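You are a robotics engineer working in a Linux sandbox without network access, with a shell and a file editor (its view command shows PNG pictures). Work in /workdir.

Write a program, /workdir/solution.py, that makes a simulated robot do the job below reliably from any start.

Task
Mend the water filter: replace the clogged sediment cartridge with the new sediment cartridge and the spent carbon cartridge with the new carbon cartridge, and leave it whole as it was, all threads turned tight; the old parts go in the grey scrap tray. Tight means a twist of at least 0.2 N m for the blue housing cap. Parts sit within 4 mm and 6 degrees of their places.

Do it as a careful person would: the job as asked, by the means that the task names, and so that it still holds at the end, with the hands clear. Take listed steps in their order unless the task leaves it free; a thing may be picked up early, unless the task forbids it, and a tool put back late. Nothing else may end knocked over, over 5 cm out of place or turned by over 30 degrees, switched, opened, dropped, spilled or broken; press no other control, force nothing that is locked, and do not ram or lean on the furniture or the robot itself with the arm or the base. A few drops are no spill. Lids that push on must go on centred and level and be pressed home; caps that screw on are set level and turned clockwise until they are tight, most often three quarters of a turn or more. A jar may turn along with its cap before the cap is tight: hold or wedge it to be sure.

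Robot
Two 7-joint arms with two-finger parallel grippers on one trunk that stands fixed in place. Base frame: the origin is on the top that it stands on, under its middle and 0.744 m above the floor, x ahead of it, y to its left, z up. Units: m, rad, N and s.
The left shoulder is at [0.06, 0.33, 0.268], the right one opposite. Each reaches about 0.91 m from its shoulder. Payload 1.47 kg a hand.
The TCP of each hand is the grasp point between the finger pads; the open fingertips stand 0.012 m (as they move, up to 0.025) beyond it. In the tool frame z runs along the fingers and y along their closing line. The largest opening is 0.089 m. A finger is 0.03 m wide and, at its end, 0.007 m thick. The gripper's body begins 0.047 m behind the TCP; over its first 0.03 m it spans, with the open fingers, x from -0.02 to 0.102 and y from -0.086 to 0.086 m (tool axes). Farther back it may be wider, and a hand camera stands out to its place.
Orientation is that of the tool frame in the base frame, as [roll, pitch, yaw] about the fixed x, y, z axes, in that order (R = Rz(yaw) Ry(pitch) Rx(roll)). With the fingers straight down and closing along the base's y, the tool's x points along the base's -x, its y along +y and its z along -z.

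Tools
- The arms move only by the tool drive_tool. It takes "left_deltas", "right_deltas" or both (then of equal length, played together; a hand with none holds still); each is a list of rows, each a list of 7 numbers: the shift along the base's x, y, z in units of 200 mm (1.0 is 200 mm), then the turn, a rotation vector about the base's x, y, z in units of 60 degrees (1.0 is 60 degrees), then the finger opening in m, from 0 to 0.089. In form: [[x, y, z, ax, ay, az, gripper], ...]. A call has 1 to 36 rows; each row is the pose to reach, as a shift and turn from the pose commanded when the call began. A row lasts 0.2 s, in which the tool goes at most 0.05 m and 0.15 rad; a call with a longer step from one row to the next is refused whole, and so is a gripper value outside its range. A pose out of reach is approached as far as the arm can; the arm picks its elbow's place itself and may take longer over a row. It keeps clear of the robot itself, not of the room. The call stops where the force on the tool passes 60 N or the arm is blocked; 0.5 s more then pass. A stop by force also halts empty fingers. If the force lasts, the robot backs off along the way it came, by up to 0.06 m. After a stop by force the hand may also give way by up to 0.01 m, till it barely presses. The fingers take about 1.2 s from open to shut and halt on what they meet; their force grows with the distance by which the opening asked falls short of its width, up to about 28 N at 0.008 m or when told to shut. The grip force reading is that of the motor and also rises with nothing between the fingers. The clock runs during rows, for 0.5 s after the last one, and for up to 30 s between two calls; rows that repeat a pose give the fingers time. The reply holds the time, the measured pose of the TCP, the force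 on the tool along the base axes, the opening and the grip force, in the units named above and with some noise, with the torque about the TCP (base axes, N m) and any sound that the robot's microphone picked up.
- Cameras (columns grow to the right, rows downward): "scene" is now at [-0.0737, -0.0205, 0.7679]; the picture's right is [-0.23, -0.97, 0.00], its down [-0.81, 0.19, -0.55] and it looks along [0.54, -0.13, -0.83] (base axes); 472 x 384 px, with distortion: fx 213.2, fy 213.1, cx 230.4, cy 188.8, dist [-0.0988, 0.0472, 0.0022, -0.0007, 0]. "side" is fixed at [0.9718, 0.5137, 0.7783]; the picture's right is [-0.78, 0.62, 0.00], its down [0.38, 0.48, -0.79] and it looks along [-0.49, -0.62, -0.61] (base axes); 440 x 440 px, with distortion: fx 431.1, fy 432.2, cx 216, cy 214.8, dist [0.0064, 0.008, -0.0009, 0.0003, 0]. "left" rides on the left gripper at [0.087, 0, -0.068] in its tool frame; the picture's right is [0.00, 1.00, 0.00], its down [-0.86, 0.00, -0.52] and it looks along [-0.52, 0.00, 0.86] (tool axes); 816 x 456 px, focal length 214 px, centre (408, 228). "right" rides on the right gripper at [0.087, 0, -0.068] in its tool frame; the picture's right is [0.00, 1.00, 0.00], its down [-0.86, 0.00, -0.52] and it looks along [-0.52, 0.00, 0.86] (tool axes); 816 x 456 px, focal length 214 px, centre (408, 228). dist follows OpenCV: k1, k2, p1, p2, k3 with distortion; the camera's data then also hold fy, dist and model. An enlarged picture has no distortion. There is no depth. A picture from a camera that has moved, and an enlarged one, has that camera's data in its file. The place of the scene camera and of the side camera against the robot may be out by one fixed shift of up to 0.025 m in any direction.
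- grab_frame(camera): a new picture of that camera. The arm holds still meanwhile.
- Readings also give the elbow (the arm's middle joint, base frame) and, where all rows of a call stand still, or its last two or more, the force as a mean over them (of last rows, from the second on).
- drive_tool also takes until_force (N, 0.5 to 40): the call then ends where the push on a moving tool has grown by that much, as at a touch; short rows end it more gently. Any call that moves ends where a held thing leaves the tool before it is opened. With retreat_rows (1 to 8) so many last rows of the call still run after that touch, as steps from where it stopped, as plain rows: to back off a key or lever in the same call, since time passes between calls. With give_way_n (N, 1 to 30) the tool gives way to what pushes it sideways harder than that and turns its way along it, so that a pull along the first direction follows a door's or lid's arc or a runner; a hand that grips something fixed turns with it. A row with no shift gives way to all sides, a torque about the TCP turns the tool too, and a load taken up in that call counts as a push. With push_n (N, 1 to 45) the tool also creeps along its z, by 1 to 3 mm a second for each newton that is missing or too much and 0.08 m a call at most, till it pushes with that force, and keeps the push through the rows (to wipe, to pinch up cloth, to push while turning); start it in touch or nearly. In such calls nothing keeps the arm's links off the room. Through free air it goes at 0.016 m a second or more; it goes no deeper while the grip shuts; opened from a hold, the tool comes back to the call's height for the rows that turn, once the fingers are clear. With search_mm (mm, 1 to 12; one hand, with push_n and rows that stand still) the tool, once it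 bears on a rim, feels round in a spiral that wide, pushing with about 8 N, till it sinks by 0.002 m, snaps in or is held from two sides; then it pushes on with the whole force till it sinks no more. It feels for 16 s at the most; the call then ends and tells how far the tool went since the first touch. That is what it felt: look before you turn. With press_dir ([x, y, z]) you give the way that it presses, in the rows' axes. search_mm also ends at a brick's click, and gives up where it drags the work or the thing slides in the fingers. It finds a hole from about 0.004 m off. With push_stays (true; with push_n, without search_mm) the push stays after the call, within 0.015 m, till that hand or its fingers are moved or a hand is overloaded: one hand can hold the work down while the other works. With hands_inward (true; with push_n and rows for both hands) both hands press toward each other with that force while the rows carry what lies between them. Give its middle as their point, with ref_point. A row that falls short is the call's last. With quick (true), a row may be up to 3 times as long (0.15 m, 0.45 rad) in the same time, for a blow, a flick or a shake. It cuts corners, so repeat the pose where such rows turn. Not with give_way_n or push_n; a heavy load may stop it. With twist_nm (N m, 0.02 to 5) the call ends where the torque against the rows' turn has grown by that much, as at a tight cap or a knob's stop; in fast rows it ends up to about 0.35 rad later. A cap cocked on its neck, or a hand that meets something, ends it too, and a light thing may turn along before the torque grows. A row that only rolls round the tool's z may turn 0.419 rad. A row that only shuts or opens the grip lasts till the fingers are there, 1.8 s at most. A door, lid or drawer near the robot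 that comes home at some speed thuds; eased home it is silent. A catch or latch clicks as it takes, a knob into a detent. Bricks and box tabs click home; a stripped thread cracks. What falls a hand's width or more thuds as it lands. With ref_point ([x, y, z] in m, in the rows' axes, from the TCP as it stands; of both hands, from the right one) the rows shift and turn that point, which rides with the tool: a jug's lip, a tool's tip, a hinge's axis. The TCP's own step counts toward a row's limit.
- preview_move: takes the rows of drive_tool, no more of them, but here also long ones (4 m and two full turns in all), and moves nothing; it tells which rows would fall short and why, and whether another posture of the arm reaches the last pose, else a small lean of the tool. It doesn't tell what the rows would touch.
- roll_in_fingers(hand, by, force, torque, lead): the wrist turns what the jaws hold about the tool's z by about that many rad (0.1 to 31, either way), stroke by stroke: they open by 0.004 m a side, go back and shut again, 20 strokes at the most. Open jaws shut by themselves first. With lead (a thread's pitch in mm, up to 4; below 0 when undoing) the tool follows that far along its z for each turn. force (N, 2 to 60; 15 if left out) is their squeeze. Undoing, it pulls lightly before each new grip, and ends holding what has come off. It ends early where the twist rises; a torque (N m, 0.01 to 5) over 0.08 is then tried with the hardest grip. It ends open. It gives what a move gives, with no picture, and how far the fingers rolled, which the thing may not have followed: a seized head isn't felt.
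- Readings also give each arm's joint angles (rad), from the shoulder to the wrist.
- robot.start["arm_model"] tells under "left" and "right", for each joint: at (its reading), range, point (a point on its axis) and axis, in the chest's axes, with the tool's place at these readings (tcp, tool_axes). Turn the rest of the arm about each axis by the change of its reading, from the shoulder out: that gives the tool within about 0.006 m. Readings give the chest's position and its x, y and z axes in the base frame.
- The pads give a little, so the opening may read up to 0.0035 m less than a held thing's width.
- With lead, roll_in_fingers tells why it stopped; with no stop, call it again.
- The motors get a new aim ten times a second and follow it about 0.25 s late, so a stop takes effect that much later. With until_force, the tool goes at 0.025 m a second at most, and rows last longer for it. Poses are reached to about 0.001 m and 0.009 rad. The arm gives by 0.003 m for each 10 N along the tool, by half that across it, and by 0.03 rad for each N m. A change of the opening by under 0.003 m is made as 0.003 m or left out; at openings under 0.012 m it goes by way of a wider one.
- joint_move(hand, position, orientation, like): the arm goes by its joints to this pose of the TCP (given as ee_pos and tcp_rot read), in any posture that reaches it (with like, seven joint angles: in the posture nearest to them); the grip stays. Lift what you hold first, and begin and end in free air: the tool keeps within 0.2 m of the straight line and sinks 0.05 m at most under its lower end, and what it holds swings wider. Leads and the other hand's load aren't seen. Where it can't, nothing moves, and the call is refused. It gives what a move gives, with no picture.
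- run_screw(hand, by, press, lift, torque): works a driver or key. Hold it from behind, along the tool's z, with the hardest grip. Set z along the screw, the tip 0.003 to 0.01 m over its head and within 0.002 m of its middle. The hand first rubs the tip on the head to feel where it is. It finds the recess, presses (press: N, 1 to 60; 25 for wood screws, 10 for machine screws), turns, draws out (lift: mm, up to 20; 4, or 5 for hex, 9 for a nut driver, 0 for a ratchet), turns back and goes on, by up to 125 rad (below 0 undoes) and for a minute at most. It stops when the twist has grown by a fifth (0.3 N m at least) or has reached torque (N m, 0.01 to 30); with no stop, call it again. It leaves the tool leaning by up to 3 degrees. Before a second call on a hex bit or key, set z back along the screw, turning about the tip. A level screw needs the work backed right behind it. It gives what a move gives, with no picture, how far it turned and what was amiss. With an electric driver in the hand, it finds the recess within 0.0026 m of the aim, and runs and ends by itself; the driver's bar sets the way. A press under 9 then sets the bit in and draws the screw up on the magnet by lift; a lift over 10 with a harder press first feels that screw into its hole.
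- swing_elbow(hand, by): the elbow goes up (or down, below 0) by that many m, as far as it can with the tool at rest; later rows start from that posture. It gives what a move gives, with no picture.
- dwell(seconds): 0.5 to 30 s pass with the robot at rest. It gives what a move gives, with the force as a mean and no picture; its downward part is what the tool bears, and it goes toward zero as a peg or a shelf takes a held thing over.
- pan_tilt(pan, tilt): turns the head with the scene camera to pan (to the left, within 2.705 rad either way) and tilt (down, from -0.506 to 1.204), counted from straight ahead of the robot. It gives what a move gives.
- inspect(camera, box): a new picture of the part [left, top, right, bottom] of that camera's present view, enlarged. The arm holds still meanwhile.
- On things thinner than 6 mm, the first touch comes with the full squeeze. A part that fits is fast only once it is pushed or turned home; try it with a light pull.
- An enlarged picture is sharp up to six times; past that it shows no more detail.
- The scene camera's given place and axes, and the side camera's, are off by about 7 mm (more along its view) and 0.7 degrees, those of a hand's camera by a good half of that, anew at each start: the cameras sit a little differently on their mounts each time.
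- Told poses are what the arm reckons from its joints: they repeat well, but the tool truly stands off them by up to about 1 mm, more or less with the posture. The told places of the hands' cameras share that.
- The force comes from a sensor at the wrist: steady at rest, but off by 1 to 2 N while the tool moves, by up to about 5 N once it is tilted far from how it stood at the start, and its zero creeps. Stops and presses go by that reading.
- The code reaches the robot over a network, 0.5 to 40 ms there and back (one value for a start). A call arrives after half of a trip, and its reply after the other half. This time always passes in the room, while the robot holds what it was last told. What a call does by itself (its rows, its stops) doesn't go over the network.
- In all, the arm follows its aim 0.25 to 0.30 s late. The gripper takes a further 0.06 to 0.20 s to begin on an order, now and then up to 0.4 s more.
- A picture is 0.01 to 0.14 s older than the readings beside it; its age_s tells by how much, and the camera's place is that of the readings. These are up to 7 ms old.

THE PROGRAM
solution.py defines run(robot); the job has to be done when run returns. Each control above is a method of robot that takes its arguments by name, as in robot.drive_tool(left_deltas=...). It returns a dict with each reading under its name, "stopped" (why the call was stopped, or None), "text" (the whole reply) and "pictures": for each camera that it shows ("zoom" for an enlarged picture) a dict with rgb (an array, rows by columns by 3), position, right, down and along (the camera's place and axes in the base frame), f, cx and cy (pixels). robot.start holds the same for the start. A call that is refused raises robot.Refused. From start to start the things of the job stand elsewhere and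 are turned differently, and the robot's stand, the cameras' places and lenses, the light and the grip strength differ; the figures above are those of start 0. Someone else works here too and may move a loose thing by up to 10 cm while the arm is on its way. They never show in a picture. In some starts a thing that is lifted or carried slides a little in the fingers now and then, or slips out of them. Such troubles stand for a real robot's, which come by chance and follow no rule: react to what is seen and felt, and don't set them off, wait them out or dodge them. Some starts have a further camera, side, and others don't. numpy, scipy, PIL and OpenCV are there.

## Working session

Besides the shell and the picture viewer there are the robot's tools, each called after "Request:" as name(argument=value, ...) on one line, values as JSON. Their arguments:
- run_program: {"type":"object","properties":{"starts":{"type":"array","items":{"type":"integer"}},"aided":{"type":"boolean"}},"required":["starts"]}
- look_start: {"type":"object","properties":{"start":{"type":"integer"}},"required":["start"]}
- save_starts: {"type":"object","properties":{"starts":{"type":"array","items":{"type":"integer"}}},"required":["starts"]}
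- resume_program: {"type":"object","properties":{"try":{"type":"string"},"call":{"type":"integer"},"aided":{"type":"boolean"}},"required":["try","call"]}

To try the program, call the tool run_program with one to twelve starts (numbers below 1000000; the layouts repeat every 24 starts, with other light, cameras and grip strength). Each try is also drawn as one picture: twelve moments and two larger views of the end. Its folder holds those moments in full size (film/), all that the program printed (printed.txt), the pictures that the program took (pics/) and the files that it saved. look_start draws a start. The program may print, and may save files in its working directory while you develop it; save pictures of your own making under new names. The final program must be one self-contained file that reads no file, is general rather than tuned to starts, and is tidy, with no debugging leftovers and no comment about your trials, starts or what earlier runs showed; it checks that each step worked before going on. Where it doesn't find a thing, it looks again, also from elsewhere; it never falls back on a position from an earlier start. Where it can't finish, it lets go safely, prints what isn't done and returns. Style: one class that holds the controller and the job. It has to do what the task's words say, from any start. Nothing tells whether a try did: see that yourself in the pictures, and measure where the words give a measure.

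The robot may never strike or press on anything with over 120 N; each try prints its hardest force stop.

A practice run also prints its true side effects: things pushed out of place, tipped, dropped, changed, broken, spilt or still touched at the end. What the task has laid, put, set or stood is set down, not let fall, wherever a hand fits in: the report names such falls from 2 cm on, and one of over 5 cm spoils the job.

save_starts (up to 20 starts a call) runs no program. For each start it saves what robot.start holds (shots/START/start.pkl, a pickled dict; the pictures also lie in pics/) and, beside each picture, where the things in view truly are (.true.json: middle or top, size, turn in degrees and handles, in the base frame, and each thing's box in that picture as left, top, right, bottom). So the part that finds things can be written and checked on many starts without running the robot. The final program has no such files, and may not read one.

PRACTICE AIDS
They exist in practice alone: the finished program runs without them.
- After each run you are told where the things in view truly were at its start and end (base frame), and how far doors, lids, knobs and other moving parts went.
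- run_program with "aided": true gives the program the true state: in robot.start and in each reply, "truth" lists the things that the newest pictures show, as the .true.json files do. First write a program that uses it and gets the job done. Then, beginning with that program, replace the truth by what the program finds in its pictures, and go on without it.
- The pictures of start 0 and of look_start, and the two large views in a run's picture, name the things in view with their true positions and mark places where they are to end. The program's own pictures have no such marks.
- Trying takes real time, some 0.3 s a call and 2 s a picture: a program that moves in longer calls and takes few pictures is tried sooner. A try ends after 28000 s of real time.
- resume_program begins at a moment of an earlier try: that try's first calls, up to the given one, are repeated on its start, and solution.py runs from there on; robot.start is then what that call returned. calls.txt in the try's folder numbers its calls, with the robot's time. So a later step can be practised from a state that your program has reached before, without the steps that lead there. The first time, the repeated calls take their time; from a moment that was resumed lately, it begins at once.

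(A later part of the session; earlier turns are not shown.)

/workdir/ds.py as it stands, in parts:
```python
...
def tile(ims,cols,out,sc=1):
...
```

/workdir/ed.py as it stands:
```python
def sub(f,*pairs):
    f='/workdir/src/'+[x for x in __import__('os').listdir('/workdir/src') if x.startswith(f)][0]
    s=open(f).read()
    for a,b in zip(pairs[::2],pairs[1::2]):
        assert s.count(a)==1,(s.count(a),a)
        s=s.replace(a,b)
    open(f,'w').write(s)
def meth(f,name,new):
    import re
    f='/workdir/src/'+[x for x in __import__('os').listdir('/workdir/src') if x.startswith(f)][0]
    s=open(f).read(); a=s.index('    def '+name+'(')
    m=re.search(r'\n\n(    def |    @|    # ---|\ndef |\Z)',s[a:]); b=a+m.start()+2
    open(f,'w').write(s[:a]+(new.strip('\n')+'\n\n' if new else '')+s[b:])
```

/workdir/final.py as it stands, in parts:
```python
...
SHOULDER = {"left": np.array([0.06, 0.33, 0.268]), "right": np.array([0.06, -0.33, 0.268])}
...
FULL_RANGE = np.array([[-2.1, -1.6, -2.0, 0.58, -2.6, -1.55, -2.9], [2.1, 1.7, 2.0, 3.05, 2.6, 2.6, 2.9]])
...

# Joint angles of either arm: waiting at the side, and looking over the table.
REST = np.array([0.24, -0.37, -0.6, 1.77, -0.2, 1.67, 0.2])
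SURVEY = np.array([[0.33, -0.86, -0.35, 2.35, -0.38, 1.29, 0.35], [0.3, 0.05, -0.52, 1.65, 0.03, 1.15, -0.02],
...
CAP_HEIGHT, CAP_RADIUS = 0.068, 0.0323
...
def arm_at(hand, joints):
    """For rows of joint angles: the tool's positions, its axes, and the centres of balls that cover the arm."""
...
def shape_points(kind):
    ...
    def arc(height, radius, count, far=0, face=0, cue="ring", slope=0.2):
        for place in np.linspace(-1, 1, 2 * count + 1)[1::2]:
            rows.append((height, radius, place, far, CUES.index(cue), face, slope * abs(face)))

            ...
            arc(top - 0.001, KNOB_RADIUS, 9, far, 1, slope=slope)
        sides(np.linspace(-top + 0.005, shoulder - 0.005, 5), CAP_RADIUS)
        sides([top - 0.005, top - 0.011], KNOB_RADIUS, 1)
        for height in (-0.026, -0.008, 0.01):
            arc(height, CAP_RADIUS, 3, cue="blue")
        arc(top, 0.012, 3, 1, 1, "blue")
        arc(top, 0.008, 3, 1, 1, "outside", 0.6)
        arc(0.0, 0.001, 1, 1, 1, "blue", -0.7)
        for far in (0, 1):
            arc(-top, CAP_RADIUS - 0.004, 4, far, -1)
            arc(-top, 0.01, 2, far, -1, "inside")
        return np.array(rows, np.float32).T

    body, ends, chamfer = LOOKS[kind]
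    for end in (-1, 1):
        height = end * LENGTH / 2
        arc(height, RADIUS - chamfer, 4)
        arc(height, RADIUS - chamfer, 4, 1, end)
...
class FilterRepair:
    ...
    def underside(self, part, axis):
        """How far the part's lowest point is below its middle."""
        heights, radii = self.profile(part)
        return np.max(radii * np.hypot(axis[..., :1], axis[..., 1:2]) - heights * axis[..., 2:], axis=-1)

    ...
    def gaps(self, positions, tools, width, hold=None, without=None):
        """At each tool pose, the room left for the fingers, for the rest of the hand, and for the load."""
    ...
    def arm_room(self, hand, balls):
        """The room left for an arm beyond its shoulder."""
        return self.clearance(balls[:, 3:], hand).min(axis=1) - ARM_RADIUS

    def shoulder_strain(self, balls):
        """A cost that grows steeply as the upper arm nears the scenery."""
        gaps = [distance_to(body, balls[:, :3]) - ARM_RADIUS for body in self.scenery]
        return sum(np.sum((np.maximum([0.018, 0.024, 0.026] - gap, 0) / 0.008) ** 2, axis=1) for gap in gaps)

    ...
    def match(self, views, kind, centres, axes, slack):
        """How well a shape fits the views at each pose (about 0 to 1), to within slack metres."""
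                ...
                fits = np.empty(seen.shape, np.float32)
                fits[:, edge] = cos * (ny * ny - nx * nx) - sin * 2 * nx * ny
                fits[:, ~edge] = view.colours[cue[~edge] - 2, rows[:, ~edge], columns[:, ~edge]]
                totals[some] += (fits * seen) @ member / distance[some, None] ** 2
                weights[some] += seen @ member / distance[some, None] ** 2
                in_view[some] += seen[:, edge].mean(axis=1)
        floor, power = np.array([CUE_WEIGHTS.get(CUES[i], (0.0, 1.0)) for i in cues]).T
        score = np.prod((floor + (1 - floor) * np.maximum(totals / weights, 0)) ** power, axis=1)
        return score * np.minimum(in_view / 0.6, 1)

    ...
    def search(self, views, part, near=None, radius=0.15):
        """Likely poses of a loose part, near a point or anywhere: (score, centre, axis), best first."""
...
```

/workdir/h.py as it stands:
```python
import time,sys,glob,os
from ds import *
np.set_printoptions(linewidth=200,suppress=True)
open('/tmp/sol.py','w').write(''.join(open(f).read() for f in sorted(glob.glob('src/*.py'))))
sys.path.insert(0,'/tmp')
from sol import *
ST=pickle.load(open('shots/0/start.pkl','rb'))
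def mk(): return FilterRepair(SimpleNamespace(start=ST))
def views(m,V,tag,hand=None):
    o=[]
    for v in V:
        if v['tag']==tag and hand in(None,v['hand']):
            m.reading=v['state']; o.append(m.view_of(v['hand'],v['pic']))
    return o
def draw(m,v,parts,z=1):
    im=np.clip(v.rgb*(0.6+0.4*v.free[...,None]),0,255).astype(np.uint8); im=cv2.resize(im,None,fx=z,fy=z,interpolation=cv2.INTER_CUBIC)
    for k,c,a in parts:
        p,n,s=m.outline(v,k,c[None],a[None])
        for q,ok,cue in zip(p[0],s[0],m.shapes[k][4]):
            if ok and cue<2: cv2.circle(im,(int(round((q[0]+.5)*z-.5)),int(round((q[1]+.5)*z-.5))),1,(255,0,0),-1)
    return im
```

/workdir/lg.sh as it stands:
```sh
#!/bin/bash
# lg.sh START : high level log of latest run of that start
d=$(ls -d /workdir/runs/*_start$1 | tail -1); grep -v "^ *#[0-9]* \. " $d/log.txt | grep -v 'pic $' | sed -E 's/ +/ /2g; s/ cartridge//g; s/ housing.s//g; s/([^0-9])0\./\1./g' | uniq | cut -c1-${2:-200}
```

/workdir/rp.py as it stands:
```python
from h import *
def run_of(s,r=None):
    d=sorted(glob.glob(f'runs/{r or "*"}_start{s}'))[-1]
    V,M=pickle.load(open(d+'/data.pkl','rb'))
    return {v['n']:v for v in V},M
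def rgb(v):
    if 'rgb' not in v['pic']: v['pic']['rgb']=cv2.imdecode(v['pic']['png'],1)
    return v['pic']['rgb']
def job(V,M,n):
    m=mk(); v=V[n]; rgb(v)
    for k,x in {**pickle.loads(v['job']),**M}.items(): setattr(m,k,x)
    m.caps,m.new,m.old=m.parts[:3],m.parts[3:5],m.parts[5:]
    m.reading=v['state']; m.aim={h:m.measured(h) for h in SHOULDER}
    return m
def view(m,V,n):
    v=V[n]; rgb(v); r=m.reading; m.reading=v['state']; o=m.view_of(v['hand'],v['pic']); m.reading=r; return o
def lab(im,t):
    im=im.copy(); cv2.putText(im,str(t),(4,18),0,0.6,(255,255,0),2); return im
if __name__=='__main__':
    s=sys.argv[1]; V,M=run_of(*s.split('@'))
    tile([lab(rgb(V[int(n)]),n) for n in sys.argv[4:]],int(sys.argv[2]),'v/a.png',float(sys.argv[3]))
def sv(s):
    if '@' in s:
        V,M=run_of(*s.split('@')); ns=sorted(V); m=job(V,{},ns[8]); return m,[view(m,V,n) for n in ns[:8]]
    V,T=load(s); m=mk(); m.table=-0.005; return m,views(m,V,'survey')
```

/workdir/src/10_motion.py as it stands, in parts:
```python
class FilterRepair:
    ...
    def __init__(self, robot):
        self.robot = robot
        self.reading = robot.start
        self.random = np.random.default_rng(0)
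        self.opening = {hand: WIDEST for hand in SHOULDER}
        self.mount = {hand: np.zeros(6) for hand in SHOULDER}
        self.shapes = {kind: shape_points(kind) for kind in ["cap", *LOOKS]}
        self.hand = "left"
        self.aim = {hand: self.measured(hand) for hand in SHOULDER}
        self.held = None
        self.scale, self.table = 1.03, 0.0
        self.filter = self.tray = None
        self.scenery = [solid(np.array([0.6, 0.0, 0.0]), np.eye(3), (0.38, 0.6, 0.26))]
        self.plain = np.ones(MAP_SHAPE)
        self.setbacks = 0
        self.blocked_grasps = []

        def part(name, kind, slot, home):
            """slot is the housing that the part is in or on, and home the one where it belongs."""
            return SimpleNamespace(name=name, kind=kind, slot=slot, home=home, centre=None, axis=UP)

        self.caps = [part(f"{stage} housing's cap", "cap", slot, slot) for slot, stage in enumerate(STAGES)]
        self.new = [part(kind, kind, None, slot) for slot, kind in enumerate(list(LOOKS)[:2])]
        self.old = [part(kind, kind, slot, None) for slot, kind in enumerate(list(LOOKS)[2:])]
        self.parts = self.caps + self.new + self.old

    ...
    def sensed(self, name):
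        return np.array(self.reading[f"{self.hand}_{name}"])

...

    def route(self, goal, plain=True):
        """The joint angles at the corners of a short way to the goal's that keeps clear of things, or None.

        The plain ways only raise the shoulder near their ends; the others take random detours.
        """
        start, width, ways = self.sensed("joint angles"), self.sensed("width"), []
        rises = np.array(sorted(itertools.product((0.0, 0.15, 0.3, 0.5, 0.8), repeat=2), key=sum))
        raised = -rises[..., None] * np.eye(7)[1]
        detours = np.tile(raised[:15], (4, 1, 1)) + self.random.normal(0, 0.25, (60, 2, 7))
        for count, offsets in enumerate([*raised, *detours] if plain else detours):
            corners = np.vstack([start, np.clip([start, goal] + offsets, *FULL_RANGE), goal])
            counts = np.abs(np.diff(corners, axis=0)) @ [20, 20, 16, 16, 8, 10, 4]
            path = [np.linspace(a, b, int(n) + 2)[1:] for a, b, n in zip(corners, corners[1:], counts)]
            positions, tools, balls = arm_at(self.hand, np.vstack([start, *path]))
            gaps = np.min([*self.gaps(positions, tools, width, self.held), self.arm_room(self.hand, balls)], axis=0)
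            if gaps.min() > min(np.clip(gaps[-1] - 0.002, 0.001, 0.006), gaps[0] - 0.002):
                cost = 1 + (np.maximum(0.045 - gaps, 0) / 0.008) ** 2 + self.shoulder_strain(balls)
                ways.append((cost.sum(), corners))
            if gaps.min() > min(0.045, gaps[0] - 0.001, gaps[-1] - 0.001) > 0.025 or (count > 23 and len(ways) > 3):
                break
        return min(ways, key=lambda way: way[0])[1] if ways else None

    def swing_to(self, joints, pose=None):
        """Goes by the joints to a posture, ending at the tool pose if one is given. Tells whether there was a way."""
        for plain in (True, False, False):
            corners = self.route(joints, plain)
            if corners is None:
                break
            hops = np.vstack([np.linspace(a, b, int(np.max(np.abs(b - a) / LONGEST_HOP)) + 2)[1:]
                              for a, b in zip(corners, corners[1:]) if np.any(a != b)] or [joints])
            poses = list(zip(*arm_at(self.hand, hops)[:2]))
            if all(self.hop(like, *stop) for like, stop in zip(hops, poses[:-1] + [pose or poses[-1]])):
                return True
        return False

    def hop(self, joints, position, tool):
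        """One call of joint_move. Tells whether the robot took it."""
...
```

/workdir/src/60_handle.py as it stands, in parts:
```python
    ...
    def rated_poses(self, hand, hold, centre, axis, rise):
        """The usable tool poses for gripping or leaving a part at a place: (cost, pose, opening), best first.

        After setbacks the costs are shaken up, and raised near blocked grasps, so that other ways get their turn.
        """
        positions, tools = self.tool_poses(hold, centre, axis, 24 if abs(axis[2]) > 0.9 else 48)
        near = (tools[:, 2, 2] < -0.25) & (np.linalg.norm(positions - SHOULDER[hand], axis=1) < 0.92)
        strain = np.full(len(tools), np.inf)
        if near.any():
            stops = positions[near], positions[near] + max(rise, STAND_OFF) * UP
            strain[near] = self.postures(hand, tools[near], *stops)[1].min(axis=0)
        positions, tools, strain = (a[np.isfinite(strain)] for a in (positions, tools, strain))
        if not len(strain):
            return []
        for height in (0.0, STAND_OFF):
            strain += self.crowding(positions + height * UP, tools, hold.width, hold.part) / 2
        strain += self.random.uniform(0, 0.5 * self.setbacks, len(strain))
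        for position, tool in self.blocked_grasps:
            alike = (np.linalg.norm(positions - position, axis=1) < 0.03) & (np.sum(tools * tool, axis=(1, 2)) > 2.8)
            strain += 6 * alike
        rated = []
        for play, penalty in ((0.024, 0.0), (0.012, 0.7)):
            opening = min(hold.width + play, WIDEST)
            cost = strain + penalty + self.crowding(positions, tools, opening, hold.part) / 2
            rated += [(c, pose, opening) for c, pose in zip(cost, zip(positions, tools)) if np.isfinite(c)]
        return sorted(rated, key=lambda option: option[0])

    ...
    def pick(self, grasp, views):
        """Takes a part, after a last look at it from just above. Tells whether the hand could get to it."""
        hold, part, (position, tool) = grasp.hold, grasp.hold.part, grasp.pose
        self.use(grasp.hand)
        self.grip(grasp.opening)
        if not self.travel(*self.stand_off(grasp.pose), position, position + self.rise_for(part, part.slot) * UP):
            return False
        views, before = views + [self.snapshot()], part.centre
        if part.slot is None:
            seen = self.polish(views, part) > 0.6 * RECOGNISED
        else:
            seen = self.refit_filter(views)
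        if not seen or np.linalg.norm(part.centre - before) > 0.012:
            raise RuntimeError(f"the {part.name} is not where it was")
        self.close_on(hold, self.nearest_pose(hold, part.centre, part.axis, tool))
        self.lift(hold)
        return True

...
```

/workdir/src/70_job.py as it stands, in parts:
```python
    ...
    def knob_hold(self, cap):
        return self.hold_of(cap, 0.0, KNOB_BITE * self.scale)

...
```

Request:
run_program(starts=[240,246,247,248,249,251,255,263], aided=true)

```text
start 240: the program ran to its end; ended at 937 s after 535 calls; force stops 0; side effects: none; picture: runs/030_start240/film.png
truly, at the start (base frame, m): three stage water filter middle [0.454, -0.224, 0.057], turned 2.0 degrees; new sediment cartridge middle [0.141, -0.199, 0.066], turned 45.0 degrees; new carbon cartridge middle [0.182, -0.122, 0.066], turned 56.0 degrees; resin cartridge middle [0.533, -0.233, 0.087], turned 2.0 degrees; blue housing cap middle [0.364, -0.238, 0.141], turned 2.0 degrees; blue housing cap middle [0.449, -0.236, 0.141], turned 2.0 degrees; blue housing cap middle [0.533, -0.233, 0.141], turned 2.0 degrees; clogged sediment cartridge middle [0.364, -0.238, 0.087], turned 2.0 degrees; spent carbon cartridge middle [0.449, -0.236, 0.087], turned 2.0 degrees; filter scrap top [0.763, -0.177, 0.0], turned -9.0 degrees; water filter leaflet middle [0.492, 0.119, 0.072], turned 55.0 degrees
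truly, at the end (base frame, m): three stage water filter middle [0.454, -0.224, 0.057], turned 2.0 degrees; new sediment cartridge middle [0.365, -0.239, 0.087], turned -164.0 degrees; new carbon cartridge middle [0.448, -0.236, 0.087], turned 116.0 degrees; resin cartridge middle [0.533, -0.234, 0.087], turned 2.0 degrees; blue housing cap middle [0.364, -0.238, 0.141], turned 167.0 degrees; blue housing cap middle [0.448, -0.236, 0.141], turned 122.0 degrees; blue housing cap middle [0.533, -0.234, 0.141], turned 2.0 degrees; clogged sediment cartridge middle [0.751, -0.22, 0.06], turned -28.0 degrees; spent carbon cartridge middle [0.767, -0.133, 0.06], turned 18.0 degrees; filter scrap top [0.765, -0.176, 0.0], turned -9.0 degrees
Trouble: the sediment housing's cap slipped out of the fingers. | The forced drop sediment housi [0.26 0.03 0.18] | Trouble: the sediment housing's cap slipped out of the fingers. | The forced drop clogged sedime [ 0.53 -0.21  0.54] | Trouble: the clogged sediment cartridge slipped out of the fingers. | Trouble: the spent carbon cartridge is not in the tray. | The filter is mended. |  sim 936.9 wall 1033

start 246: the program ran to its end; ended at 928 s after 554 calls; force stops 0; side effects: filter sediment on the floor; picture: runs/030_start246/film.png
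truly, at the start (base frame, m): three stage water filter middle [0.582, -0.011, 0.059], turned 55.0 degrees; new sediment cartridge middle [0.372, -0.467, 0.02], turned -10.0 degrees; new carbon cartridge middle [0.606, -0.253, 0.058], turned 115.0 degrees; resin cartridge middle [0.636, 0.045, 0.088], turned 55.0 degrees; blue housing cap middle [0.541, -0.09, 0.141], turned 161.0 degrees; blue housing cap middle [0.588, -0.022, 0.141], turned 84.0 degrees; blue housing cap middle [0.636, 0.045, 0.14], turned 55.0 degrees; clogged sediment cartridge middle [0.541, -0.09, 0.088], turned 55.0 degrees; spent carbon cartridge middle [0.588, -0.022, 0.088], turned 55.0 degrees; filter scrap top [0.522, 0.275, 0.003], turned 91.0 degrees; water filter leaflet middle [0.186, 0.006, 0.132], turned 85.0 degrees; cartridge board middle [0.5, -0.327, 0.004], turned 77.0 degrees; grey scrap tray middle [0.522, 0.275, 0.018], turned 91.0 degrees
truly, at the end (base frame, m): three stage water filter middle [0.582, -0.011, 0.059], turned 55.0 degrees; new sediment cartridge middle [0.537, -0.791, -0.719], turned 147.0 degrees; new carbon cartridge middle [0.606, -0.253, 0.058], turned 115.0 degrees; resin cartridge middle [0.636, 0.045, 0.088], turned 55.0 degrees; blue housing cap middle [0.289, -0.169, 0.038], turned 78.0 degrees; blue housing cap middle [0.588, -0.022, 0.141], turned 84.0 degrees; blue housing cap middle [0.636, 0.045, 0.14], turned 55.0 degrees; clogged sediment cartridge middle [0.541, -0.09, 0.088], turned 54.0 degrees; spent carbon cartridge middle [0.588, -0.022, 0.088], turned 55.0 degrees; filter scrap top [0.522, 0.275, 0.003], turned 91.0 degrees
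e new sediment cartridge slipped out of the fingers. | Trouble: the new sediment cartridge is not where it was. | Trouble: the new sediment cartridge is not where it was. | The forced drop sediment housi [ 0.53 -0.1   0.25] | Trouble: the sediment housing's cap slipped out of the fingers. | Trouble: the sediment housing's cap is not where it was. | Trouble: the sediment housing's cap is not where it was. | Trouble: the sediment housing's cap is not where it was. | Trouble: the sediment housing's cap is not where it was. | Trouble: the sediment housing's cap is not where it was. | Not done: open the sediment housing, scrap the old sediment cartridge, put in the new sediment cartridge, clos |  sim 927.8 wall 1046

start 247: the program ran to its end; ended at 2129 s after 1307 calls; force stops 0; side effects: filter sediment on the floor; picture: runs/030_start247/film.png
truly, at the start (base frame, m): three stage water filter middle [0.598, 0.004, 0.058], turned 100.0 degrees; new sediment cartridge middle [0.398, -0.459, 0.018], turned 177.0 degrees; new carbon cartridge middle [0.509, -0.49, 0.018], turned 173.0 degrees; resin cartridge middle [0.595, 0.084, 0.088], turned 100.0 degrees; blue housing cap middle [0.624, -0.083, 0.142], turned 100.0 degrees; blue housing cap middle [0.61, 0.0, 0.143], turned -135.0 degrees; blue housing cap middle [0.595, 0.084, 0.142], turned 100.0 degrees; clogged sediment cartridge middle [0.624, -0.083, 0.088], turned 100.0 degrees; spent carbon cartridge middle [0.61, 0.0, 0.088], turned 100.0 degrees; filter scrap top [0.579, 0.29, 0.001], turned 91.0 degrees; water filter leaflet middle [0.175, 0.048, 0.129], turned 80.0 degrees; cartridge board middle [0.479, -0.32, 0.002], turned 85.0 degrees; grey scrap tray middle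 [0.579, 0.29, 0.015], turned 91.0 degrees
truly, at the end (base frame, m): three stage water filter middle [0.598, 0.003, 0.058], turned 100.0 degrees; new sediment cartridge middle [1.017, 0.643, -0.721], turned 121.0 degrees; new carbon cartridge middle [0.475, -0.176, 0.057], turned 116.0 degrees; resin cartridge middle [0.596, 0.082, 0.088], turned 100.0 degrees; blue housing cap middle [0.452, -0.056, 0.031], turned 47.0 degrees; blue housing cap middle [0.611, -0.001, 0.143], turned -135.0 degrees; blue housing cap middle [0.596, 0.082, 0.142], turned 100.0 degrees; clogged sediment cartridge middle [0.532, 0.287, 0.061], turned 115.0 degrees; spent carbon cartridge middle [0.611, -0.001, 0.088], turned 100.0 degrees; filter scrap top [0.579, 0.29, 0.001], turned 91.0 degrees; water filter leaflet middle [0.186, 0.053, 0.129], turned 76.0 degrees
The forced drop new sediment c [ 0.54 -0.48  0.37] | Trouble: the new sediment cartridge slipped out of the fingers. | Trouble: the new sediment cartridge is not where it was. | Trouble: the new sediment cartridge is not where it was. | The forced drop new carbon car [ 0.47 -0.49  0.12] | Trouble: the new carbon cartridge slipped out of the fingers. | Trouble: the new sediment cartridge is not where it was. | Trouble: the new sediment cartridge is nowhere to be seen. | Trouble: the fingers missed the new sediment cartridge. | EXC  in take |  sim 2129.2 wall 2276

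start 248: the program ran to its end; ended at 720 s after 420 calls; force stops 0; side effects: none; picture: runs/030_start248/film.png
truly, at the start (base frame, m): three stage water filter middle [0.538, -0.072, 0.058], turned 100.0 degrees; new sediment cartridge middle [0.452, -0.386, 0.067], turned -49.0 degrees; new carbon cartridge middle [0.571, -0.394, 0.067], turned -15.0 degrees; resin cartridge middle [0.536, 0.008, 0.088], turned 100.0 degrees; blue housing cap middle [0.566, -0.159, 0.144], turned -140.0 degrees; blue housing cap middle [0.551, -0.076, 0.144], turned -130.0 degrees; blue housing cap middle [0.536, 0.008, 0.142], turned 100.0 degrees; clogged sediment cartridge middle [0.566, -0.159, 0.088], turned 100.0 degrees; spent carbon cartridge middle [0.551, -0.076, 0.088], turned 100.0 degrees; filter scrap top [0.508, 0.22, 0.001], turned 77.0 degrees; cartridge board middle [0.512, -0.336, 0.002], turned 93.0 degrees; water filter leaflet middle [0.16, 0.009, 0.129], turned 83.0 degrees; grey scrap tray middle [0.508, 0.22, 0.014], turned 77.0 degrees
truly, at the end (base frame, m): three stage water filter middle [0.538, -0.072, 0.058], turned 100.0 degrees; new sediment cartridge middle [0.566, -0.161, 0.088], turned -109.0 degrees; new carbon cartridge middle [0.549, -0.075, 0.088], turned 89.0 degrees; resin cartridge middle [0.536, 0.008, 0.088], turned 100.0 degrees; blue housing cap middle [0.566, -0.16, 0.142], turned 132.0 degrees; blue housing cap middle [0.551, -0.076, 0.142], turned 8.0 degrees; blue housing cap middle [0.536, 0.008, 0.142], turned 100.0 degrees; clogged sediment cartridge middle [0.447, 0.172, 0.061], turned -154.0 degrees; spent carbon cartridge middle [0.553, 0.206, 0.061], turned 40.0 degrees; filter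 scrap top [0.508, 0.22, 0.001], turned 77.0 degrees
The forced drop sediment housi [ 0.57 -0.16  0.3 ] | Trouble: the sediment housing's cap slipped out of the fingers. | The forced drop sediment housi [ 0.56 -0.16  0.28] | Trouble: the sediment housing's cap slipped out of the fingers. | The filter is mended. |  sim 719.8 wall 840

start 249: the program ran to its end; ended at 732 s after 423 calls; force stops 0; side effects: filter carbon old on the floor; filter carbon old was dropped, not set down; filter cap0 was dropped, not set down; picture: runs/030_start249/film.png
truly, at the start (base frame, m): three stage water filter middle [0.606, 0.032, 0.052], turned 52.0 degrees; new sediment cartridge middle [0.586, -0.282, 0.06], turned 53.0 degrees; new carbon cartridge middle [0.495, -0.323, 0.051], turned 1.0 degrees; resin cartridge middle [0.663, 0.086, 0.081], turned 52.0 degrees; blue housing cap middle [0.56, -0.046, 0.135], turned 52.0 degrees; blue housing cap middle [0.612, 0.02, 0.135], turned 110.0 degrees; blue housing cap middle [0.663, 0.086, 0.135], turned 52.0 degrees; clogged sediment cartridge middle [0.56, -0.046, 0.081], turned 52.0 degrees; spent carbon cartridge middle [0.612, 0.02, 0.081], turned 52.0 degrees; filter scrap top [0.576, 0.342, -0.005], turned 90.0 degrees; water filter leaflet middle [0.226, 0.092, 0.124], turned 83.0 degrees; cartridge board middle [0.511, -0.233, -0.004], turned 74.0 degrees
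truly, at the end (base frame, m): three stage water filter middle [0.606, 0.031, 0.052], turned 52.0 degrees; new sediment cartridge middle [0.56, -0.047, 0.081], turned -37.0 degrees; new carbon cartridge middle [0.495, -0.323, 0.051], turned 1.0 degrees; resin cartridge middle [0.663, 0.086, 0.081], turned 52.0 degrees; blue housing cap middle [0.559, -0.047, 0.135], turned 12.0 degrees; blue housing cap middle [0.452, 0.076, 0.025], turned -63.0 degrees; blue housing cap middle [0.663, 0.086, 0.135], turned 52.0 degrees; clogged sediment cartridge middle [0.532, 0.339, 0.055], turned 155.0 degrees; spent carbon cartridge middle [1.313, 0.372, -0.727], turned 70.0 degrees; filter scrap top [0.577, 0.344, -0.005], turned 90.0 degrees
The forced drop sediment housi [ 0.55 -0.03  0.31] | Trouble: the sediment housing's cap slipped out of the fingers. | The forced drop spent carbon c [0.65 0.23 0.26] | Trouble: the spent carbon cartridge slipped out of the fingers. | Trouble: the spent carbon cartridge is nowhere to be seen. | Trouble: the spent carbon cartridge is nowhere to be seen. | Not done: scrap the old carbon cartridge, put in the new carbon cartridge, close the carbon housing. |  sim 732.3 wall 868

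start 251: the program ran to its end; ended at 782 s after 445 calls; force stops 0; side effects: none; picture: runs/030_start251/film.png
truly, at the start (base frame, m): three stage water filter middle [0.6, 0.049, 0.061], turned 97.0 degrees; new sediment cartridge middle [0.552, -0.219, 0.07], turned 22.0 degrees; new carbon cartridge middle [0.501, -0.093, 0.06], turned -90.0 degrees; resin cartridge middle [0.603, 0.134, 0.093], turned 97.0 degrees; blue housing cap middle [0.623, -0.046, 0.152], turned -108.0 degrees; blue housing cap middle [0.613, 0.044, 0.151], turned 97.0 degrees; blue housing cap middle [0.603, 0.134, 0.151], turned 97.0 degrees; clogged sediment cartridge middle [0.623, -0.046, 0.093], turned 97.0 degrees; spent carbon cartridge middle [0.613, 0.044, 0.093], turned 97.0 degrees; filter scrap top [0.51, 0.321, 0.0], turned 107.0 degrees; water filter leaflet middle [0.179, -0.004, 0.129], turned 101.0 degrees; grey scrap tray middle [0.51, 0.321, 0.014], turned 107.0 degrees
truly, at the end (base frame, m): three stage water filter middle [0.6, 0.048, 0.061], turned 96.0 degrees; new sediment cartridge middle [0.624, -0.046, 0.093], turned -51.0 degrees; new carbon cartridge middle [0.614, 0.044, 0.093], turned -121.0 degrees; resin cartridge middle [0.603, 0.133, 0.093], turned 96.0 degrees; blue housing cap middle [0.623, -0.046, 0.151], turned 47.0 degrees; blue housing cap middle [0.613, 0.044, 0.151], turned 116.0 degrees; blue housing cap middle [0.603, 0.133, 0.151], turned 96.0 degrees; clogged sediment cartridge middle [0.553, 0.331, 0.064], turned 156.0 degrees; spent carbon cartridge middle [0.463, 0.307, 0.064], turned 141.0 degrees; filter scrap top [0.51, 0.321, 0.0], turned 107.0 degrees
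The forced drop sediment housi [0.46 0.01 0.23] | Trouble: the sediment housing's cap slipped out of the fingers. | The forced drop sediment housi [0.33 0.07 0.17] | Trouble: the sediment housing's cap slipped out of the fingers. | The filter is mended. |  sim 782.2 wall 895

start 255: the program ran to its end; ended at 1325 s after 881 calls; force stops 0; side effects: filter sediment old on the floor; filter sediment old was dropped, not set down; picture: runs/030_start255/film.png
truly, at the start (base frame, m): three stage water filter middle [0.51, -0.217, 0.056], turned 32.0 degrees; new sediment cartridge middle [0.047, -0.231, 0.015], turned 91.0 degrees; new carbon cartridge middle [0.257, -0.269, 0.065], turned -41.0 degrees; resin cartridge middle [0.586, -0.184, 0.087], turned 32.0 degrees; blue housing cap middle [0.437, -0.278, 0.142], turned 32.0 degrees; blue housing cap middle [0.512, -0.231, 0.142], turned 32.0 degrees; blue housing cap middle [0.586, -0.184, 0.142], turned 32.0 degrees; clogged sediment cartridge middle [0.437, -0.278, 0.087], turned 32.0 degrees; spent carbon cartridge middle [0.512, -0.231, 0.087], turned 32.0 degrees; filter scrap top [0.817, -0.143, -0.004], turned 11.0 degrees; water filter leaflet middle [0.496, 0.207, 0.125], turned 12.0 degrees; cartridge board middle [0.201, -0.215, -0.003], turned 0.0 degrees
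truly, at the end (base frame, m): three stage water filter middle [0.51, -0.217, 0.056], turned 32.0 degrees; new sediment cartridge middle [0.332, -0.152, 0.055], turned -56.0 degrees; new carbon cartridge middle [0.257, -0.269, 0.065], turned -41.0 degrees; resin cartridge middle [0.586, -0.184, 0.087], turned 32.0 degrees; blue housing cap middle [0.428, -0.092, 0.028], turned -6.0 degrees; blue housing cap middle [0.512, -0.231, 0.142], turned 32.0 degrees; blue housing cap middle [0.586, -0.183, 0.142], turned 32.0 degrees; clogged sediment cartridge middle [0.707, -1.37, -0.725], turned -83.0 degrees; spent carbon cartridge middle [0.512, -0.231, 0.087], turned 32.0 degrees; filter scrap top [0.817, -0.143, -0.004], turned 11.0 degrees
The forced drop clogged sedime [ 0.53 -0.28  0.44] | Trouble: the clogged sediment cartridge slipped out of the fingers. | Trouble: the clogged sediment cartridge is nowhere to be seen. | Trouble: the clogged sediment cartridge is not where it was. | Trouble: the clogged sediment cartridge is not where it was. | Not done: scrap the old sediment cartridge, put in the new sediment cartridge, close the sediment housing, ope |  sim 1325.5 wall 1416

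start 263: the program ran to its end; ended at 792 s after 437 calls; force stops 0; side effects: filter sediment old was dropped, not set down; picture: runs/030_start263/film.png
truly, at the start (base frame, m): three stage water filter middle [0.543, -0.211, 0.058], turned -14.0 degrees; new sediment cartridge middle [0.07, -0.21, 0.018], turned 88.0 degrees; new carbon cartridge middle [0.218, -0.291, 0.067], turned -19.0 degrees; resin cartridge middle [0.62, -0.243, 0.09], turned -14.0 degrees; blue housing cap middle [0.448, -0.199, 0.149], turned -179.0 degrees; blue housing cap middle [0.534, -0.221, 0.146], turned -14.0 degrees; blue housing cap middle [0.62, -0.243, 0.146], turned -14.0 degrees; clogged sediment cartridge middle [0.448, -0.199, 0.09], turned -14.0 degrees; spent carbon cartridge middle [0.534, -0.221, 0.09], turned -14.0 degrees; filter scrap top [0.835, -0.157, -0.002], turned -5.0 degrees; water filter leaflet middle [0.482, 0.174, 0.127], turned 2.0 degrees; cartridge board middle [0.236, -0.208, -0.001], turned -4.0 degrees
truly, at the end (base frame, m): three stage water filter middle [0.543, -0.211, 0.058], turned -14.0 degrees; new sediment cartridge middle [0.449, -0.2, 0.09], turned -32.0 degrees; new carbon cartridge middle [0.535, -0.222, 0.09], turned 56.0 degrees; resin cartridge middle [0.62, -0.243, 0.09], turned -14.0 degrees; blue housing cap middle [0.448, -0.2, 0.146], turned 103.0 degrees; blue housing cap middle [0.534, -0.222, 0.146], turned -115.0 degrees; blue housing cap middle [0.62, -0.243, 0.146], turned -14.0 degrees; clogged sediment cartridge middle [0.862, -0.094, 0.022], turned 58.0 degrees; spent carbon cartridge middle [0.832, -0.201, 0.062], turned 16.0 degrees; filter scrap top [0.835, -0.156, -0.002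], turned -6.0 degrees
The forced drop sediment housi [ 0.44 -0.2   0.31] | Trouble: the sediment housing's cap slipped out of the fingers. | The forced drop clogged sedime [ 0.76 -0.2   0.57] | Trouble: the clogged sediment cartridge slipped out of the fingers. | The filter is mended. |  sim 792.0 wall 900
```

```bash
cd /workdir && ./lg.sh 246 200 | sed -n '/forced drop sediment/,$p' | grep 'polish\|TRUE\|plan <' | sed -E 's/= plan <[^>]*> -> plan//; s/sediment cap//' | head -12; ./lg.sh 240 150 | grep -B7 -A6 'Trouble.*not in the tray' | grep -v search; n=$(grep -B1 -m2 'polish <sediment.*-> 0.0' runs/030_start246/log.txt | grep -oE '#[0-9]+' | tr -d '#'); echo $n; python3 rp.py 246@030 2 0.7 $n
```

```text
 #426 pic TRUE blue housing[.289, -.169, .038]y78t149
   = polish < [ .2884 -.1692 .0392] [-.41 -.03 -.91]> -> .6131 (.2s)
   (left c.32 hold([-.0072 . .0229],[-.523 . .853]) open .087 [[ .2926 -.1689 .0628],z[ .13 .01 -.99]]) (3.4s)
    = polish < [ .2877 -.1695 .0404] [-.45 -.03 -.89]> -> .0285 (.3s)
   = polish < [ .2893 -.1687 .0382] [-.48 .03 -.88]> -> .7051 (.2s)
   (left c.11 hold([-.0072 . .0229],[-.523 . .853]) open .087 [[ .2953 -.1691 .0614],z[ .05 -. -1. ]]) (2.8s)
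    = polish < [ .2891 -.1689 .0386] [-.48 .04 -.87]> -> .0293 (.4s)
   = polish < [ .2888 -.1685 .0389] [-.49 .04 -.87]> -> .6927 (.2s)
   (left c.97 hold([-.0109 . .0218],[-.717 . .697]) open .087 [[ .3034 -.1623 .0574],z[-.64 -.61 -.47]]) (4.7s)
    = polish < [ .2886 -.1685 .0391] [-.5 .04 -.87]> -> .0200 (.3s)
   = polish < [ .2887 -.1685 .0389] [-.49 .04 -.87]> -> .7646 (.2s)
   (left c.08 hold([-.0072 . .0229],[-.523 . .853]) open .087 [[ .295 -.169 .062],z[ .04 -. -1. ]]) (4.7s)
 > set_down [goal[ .818 -.11 .059],goal[ .812 -.14 .059],goal[ .774 -.102 .059]..6]
  = carry_to -> [[[ .7654 -.1325 .1203],z[ .19 .05 -.98]],.0684] (.3s)
  = lower [[ .7654 -.1325 .1203],z[ .19 .05 -.98]] .0200 -> .0145 (.0s)
  #425 pic TRUE spent carbon[.767, -.133, .06]y18t0
  = in_sight <spent carbon [ .7685 -.1315 .0738] [ . -. 1.]> .1540 -> True (.0s)
 = find_tray [ .76 -.176 .013] -> solid[ .76 -.176 .013] (.4s)
 !! scrap_old: the spent carbon is not in the tray
Trouble: the spent carbon is not in the tray.
> recover
 = refit_filter -> True [ .4487 -.2357 6.313 ] (.5s)
> scrap_old 1
 = find_tray [ .76 -.176 .013] -> solid[ .76 -.176 .013] (.4s)
 > take <spent carbon [ .7685 -.1315 .0738] [ . -. 1.]> [goal[ .818 -.11 .059],goal[ .812 -.14 .059],goal[ .774 -.102 .059]..6]
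  > locate <spent carbon [ .7685 -.1315 .0738] [ . -. 1.]>
464 484
```

View /workdir/v/a.png

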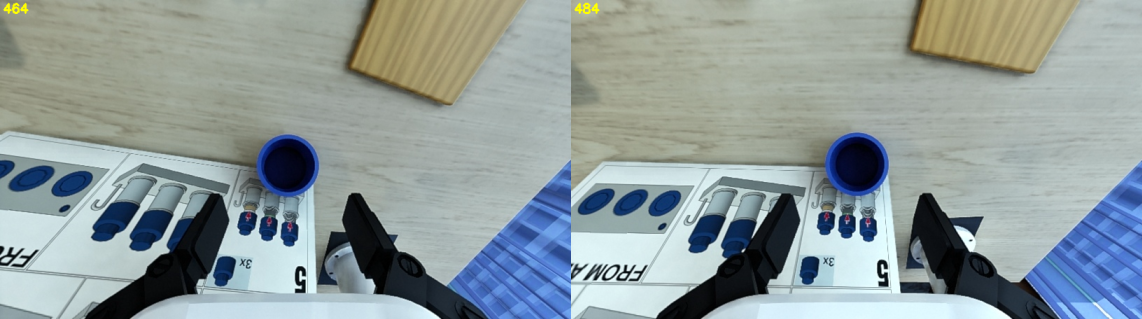

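```bash
cd /workdir && python3 - <<'E'
from ed import *
sub('00','''        for far in (0, 1):
            arc(-top, CAP_RADIUS - 0.004''','''        arc(-top, CAP_RADIUS - 0.002, 3, 1, -1, "blue", 1.0)
        for far in (0, 1):
            arc(-top, CAP_RADIUS - 0.004''')
sub('30','return score * np.minimum(in_view / 0.6, 1)','return score * np.minimum(in_view / (0.6 if len(views) > 1 else 0.2), 1)')
sub('60','''            raise RuntimeError(f"the {part.name} is not where it was")''','''            self.blocked_grasps.append(grasp.pose)
            raise RuntimeError(f"the {part.name} is not where it was")''')
E
sed -i 's/blocked_grasps/failed_grasps/g; s/near blocked grasps/near failed grasps/' src/*.py
cat > t32.py <<'E'
from rp import *
import re
V,M=run_of('246','030'); m=job(V,M,484); p=m.parts[0]; print(m.match([view(m,V,484)],'cap',p.centre[None],p.axis,0.004))
R=[]
for d in sorted(glob.glob('runs/02[578]_start*')):
    if not os.path.exists(d+'/log.txt'): continue
    L=open(d+'/log.txt').read().split('\n'); V,M=run_of(d.split('start')[1],d[5:8]); q0=None
    for i,l in enumerate(L):
        g=re.search(r'#(\d+) pic',l)
        if g: pic=int(g[1])
        g=re.search(r'> unscrew <(.*?) \[',l)
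        if g: name=g[1]; h=None
        g=re.search(r'= plan <(.*?) \[.*hold\(\[(.*?)\],\[(.*?)\]',l)
        if g: name=g[1]; h=[np.array(x.split(),float) for x in g.groups()[1:]]
        g=re.search(r'#\d+ \. ([lr])(J?) .* q(\[.*?\]).* w([.\d]+)',l)
        if g:
            q=eval(g[3]); hand={'l':'left','r':'right'}[g[1]]; w=float(g[4])
            if not g[2]: q0=q
        if '= carry_to' in l:
            m=job(V,M,pic); V[pic]['pic'].pop('rgb'); p=[x for x in m.parts if x.name==name][0]; m.hand=hand
            m.held=m.knob_hold(p); p.slot=None
            if h: m.held.centre,m.held.axis=h
            m.reading={hand+'_joint angles':q0,hand+'_width':w}; t=time.time(); c=m.route(np.array(q)); t=time.time()-t
            if c is None: print('none',d,name); continue
            path=np.vstack([np.linspace(a,b,int(np.abs(b-a).sum()*30)+2) for a,b in zip(c,c[1:])]); P,T,B=arm_at(hand,path); G=m.gaps(P,T,w,m.held)
            C=P+T@m.held.centre; z=C[:,2]-m.underside(p,T@m.held.axis)-m.table
            kind=('lie' if (T[0]@m.held.axis)[2]<0.95 else 'cap' if p.kind=='cap' else 'new' if p.home is not None else 'old')
            R.append((kind,z.max(),z.mean(),np.linalg.norm(np.diff(P,axis=0),axis=1).sum(),min(G[0].min(),G[1].min()),G[2].min()-min(G[2][0],G[2][-1],0.02),t))
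for k in ('cap','old','new','lie'):
    A=np.array([r[1:] for r in R if r[0]==k]); print(k,len(A),'mean',A.mean(axis=0).round(3),'max',A.max(axis=0)[:3].round(2),'min',A.min(axis=0)[3:5].round(3))
E
python3 t32.py
```

```text
[0.42263048]
cap 88 mean [0.311 0.217 0.494 0.055 0.006 0.107] max [0.63 0.39 1.13] min [ 0.032 -0.001]
old 44 mean [0.39  0.27  0.787 0.063 0.001 0.168] max [0.66 0.41 1.18] min [ 0.038 -0.001]
new 50 mean [0.369 0.233 0.635 0.068 0.001 0.153] max [0.64 0.39 1.13] min [0.036 0.   ]
lie 19 mean [0.269 0.162 0.821 0.04  0.013 0.262] max [0.5  0.26 1.67] min [ 0.007 -0.01 ]
```

```bash
cd /workdir && python3 - <<'E'
from ed import *
meth('10','route','''
    def route(self, goal, plain=True):
        """The joint angles at the corners of a good way to the goal's, or None.

        The plain ways only raise the shoulder near their ends; the others take random detours.
        """
        ends, ways = np.array([self.sensed("joint angles"), goal]), []
        reach = np.linalg.norm((arm_at(self.hand, ends)[0] - SHOULDER[self.hand])[:, :2], axis=1)
        rises = np.array(sorted(itertools.product(RISES, repeat=2), key=sum)) * (1 if self.held else 1.6)
        raised = -np.minimum(rises / reach, 0.9)[..., None] * np.eye(7)[1]
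        detours = np.tile(raised[5:], (3, 1, 1)) + self.random.normal(0, 0.25, (60, 2, 7))
        for count, offsets in enumerate([*raised, *detours] if plain else detours):
            corners = np.vstack([ends[0], np.clip(ends + offsets, *FULL_RANGE), ends[1]])
            cost, roomy = self.rate_way(corners)
            ways += [(cost, corners)] if np.isfinite(cost) else []
            if roomy or (count > 23 and len(ways) > 3):
                break
        return min(ways, key=lambda way: way[0])[1] if ways else None

    def rate_way(self, corners):
        """A way's cost, which is low if it is short, keeps clear of things and carries its load low.

        Also tells whether the way is so roomy that there is no need to look for a better one.
        """
        counts = np.abs(np.diff(corners, axis=0)) @ [20, 20, 16, 16, 8, 10, 4]
        path = [np.linspace(a, b, int(n) + 2)[1:] for a, b, n in zip(corners, corners[1:], counts) if n > 0]
        positions, tools, balls = arm_at(self.hand, np.vstack([corners[0], *path]))
        each = np.array([self.arm_room(self.hand, balls), *self.gaps(positions, tools, self.sensed("width"), self.held)])
        gaps, lack = each.min(axis=0), np.max(BERTHS[:len(each)] - each.T, axis=1)
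        if gaps.min() <= min(np.clip(gaps[-1] - 0.002, 0.001, 0.006), gaps[0] - 0.002):
            return np.inf, False
        cost = 1 + (np.maximum(lack, 0) / 0.005) ** 2 + 2 * self.shoulder_strain(balls)
        if self.held:
            cost += (positions[:, 2] / 0.15) ** 2
        return cost.sum(), lack.max() < max(0, lack[0] + 0.001, lack[-1] + 0.001) < 0.02
''')
sub('00','''
# Joint angles of either arm''','''
# How far a hand may rise to pass over things, and the room it seeks for arm, fingers, body and load (m).
RISES = (0.0, 0.04, 0.09, 0.16, 0.28)
BERTHS = np.array([0.045, 0.04, 0.04, 0.028])

# Joint angles of either arm''')
E
python3 t32.py; python3 t28.py | head -13 | cut -c1-40,125-
```

```text
[0.42263048]
cap 88 mean [0.244 0.169 0.359 0.051 0.    0.065] max [0.34 0.21 0.53] min [ 0.024 -0.009]
old 44 mean [ 0.251  0.182  0.549  0.062 -0.001  0.063] max [0.31 0.22 0.68] min [ 0.038 -0.014]
new 50 mean [ 0.222  0.153  0.383  0.067 -0.001  0.042] max [0.42 0.24 0.68] min [ 0.036 -0.008]
lie 19 mean [0.194 0.119 0.686 0.038 0.005 0.28 ] max [0.49 0.33 1.74] min [ 0.007 -0.01 ]
   [ 0.8  0.3  0.   2.2 -1.2  1.4 -0.6] 05  0.052] True 0.5s
   [ 0.9  0.4  0.   2.1 -1.1  1.5 -0.6] 05  0.052] True 0.5s
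   [ 0.8  0.3  0.   2.2 -0.9  1.6 -0.5] 05  0.052] True 0.6s
   [ 0.9  0.4  0.   2.  -0.9  1.7 -0.5] 05  0.052] True 0.5s
   [0.  0.5 0.  1.9 1.  1.7 0.6] g0 [0.052] True 0.4s

   [ 1.4  0.4 -0.   1.8  0.   1.7  0. ] 05  0.052] True 1.0s
   [ 1.   0.2 -0.   2.1  0.5  1.4  0.5] 05  0.052] True 1.0s
   [ 1.3  0.5 -0.   1.7 -0.   1.8 -0. ] 05  0.052] True 1.1s
   [ 1.   0.4 -0.   1.8  0.3  1.6  0.4] 05  0.052] True 1.0s

left 1.6938662999960323
[[0.28443266 0.39364485        inf 1.006
```

```bash
cd /workdir && python3 - <<'E'
from ed import *
sub('10','''        counts = np.abs(np.diff(corners, axis=0)) @ [20, 20, 16, 16, 8, 10, 4]
        path = [np.linspace(a, b, int(n) + 2)[1:] for a, b, n in zip(corners, corners[1:], counts) if n > 0]
        positions, tools, balls = arm_at(self.hand, np.vstack([corners[0], *path]))
        each = np.array([self.arm_room(self.hand, balls), *self.gaps(positions, tools, self.sensed("width"), self.held)])
''','''        steps = np.cumsum([0, *np.abs(np.diff(corners, axis=0)) @ [24, 24, 18, 18, 8, 10, 4]])
        path = [np.interp(np.linspace(0, steps[-1], int(steps[-1]) + 2), steps, angles) for angles in corners.T]
        (positions, tools, balls), width = arm_at(self.hand, np.transpose(path)), self.sensed("width")
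        each = np.array([self.arm_room(self.hand, balls), *self.gaps(positions, tools, width, self.held)])
''','/ 0.005) ** 2 + 2 *','/ 0.006) ** 3 + 3 *')
E
python3 t32.py; sed -i 's#/ 0.006) \*\* 3#/ 0.005) ** 3#' src/10*; python3 t32.py
```

```text
[0.42263048]
cap 88 mean [0.245 0.17  0.36  0.051 0.    0.067] max [0.34 0.21 0.53] min [ 0.024 -0.009]
old 44 mean [ 0.255  0.185  0.555  0.062 -0.     0.064] max [0.31 0.22 0.68] min [ 0.038 -0.006]
new 50 mean [0.221 0.155 0.385 0.067 0.    0.043] max [0.42 0.24 0.68] min [ 0.036 -0.008]
lie 19 mean [0.194 0.119 0.686 0.038 0.005 0.291] max [0.49 0.33 1.74] min [ 0.007 -0.01 ]
[0.42263048]
cap 88 mean [0.247 0.173 0.365 0.052 0.002 0.066] max [0.33 0.21 0.53] min [ 0.024 -0.008]
old 44 mean [0.257 0.187 0.558 0.062 0.    0.063] max [0.31 0.22 0.68] min [ 0.038 -0.004]
new 50 mean [0.225 0.157 0.391 0.067 0.001 0.043] max [0.42 0.24 0.68] min [ 0.036 -0.002]
lie 19 mean [0.194 0.119 0.686 0.038 0.005 0.285] max [0.49 0.33 1.74] min [ 0.007 -0.01 ]
```

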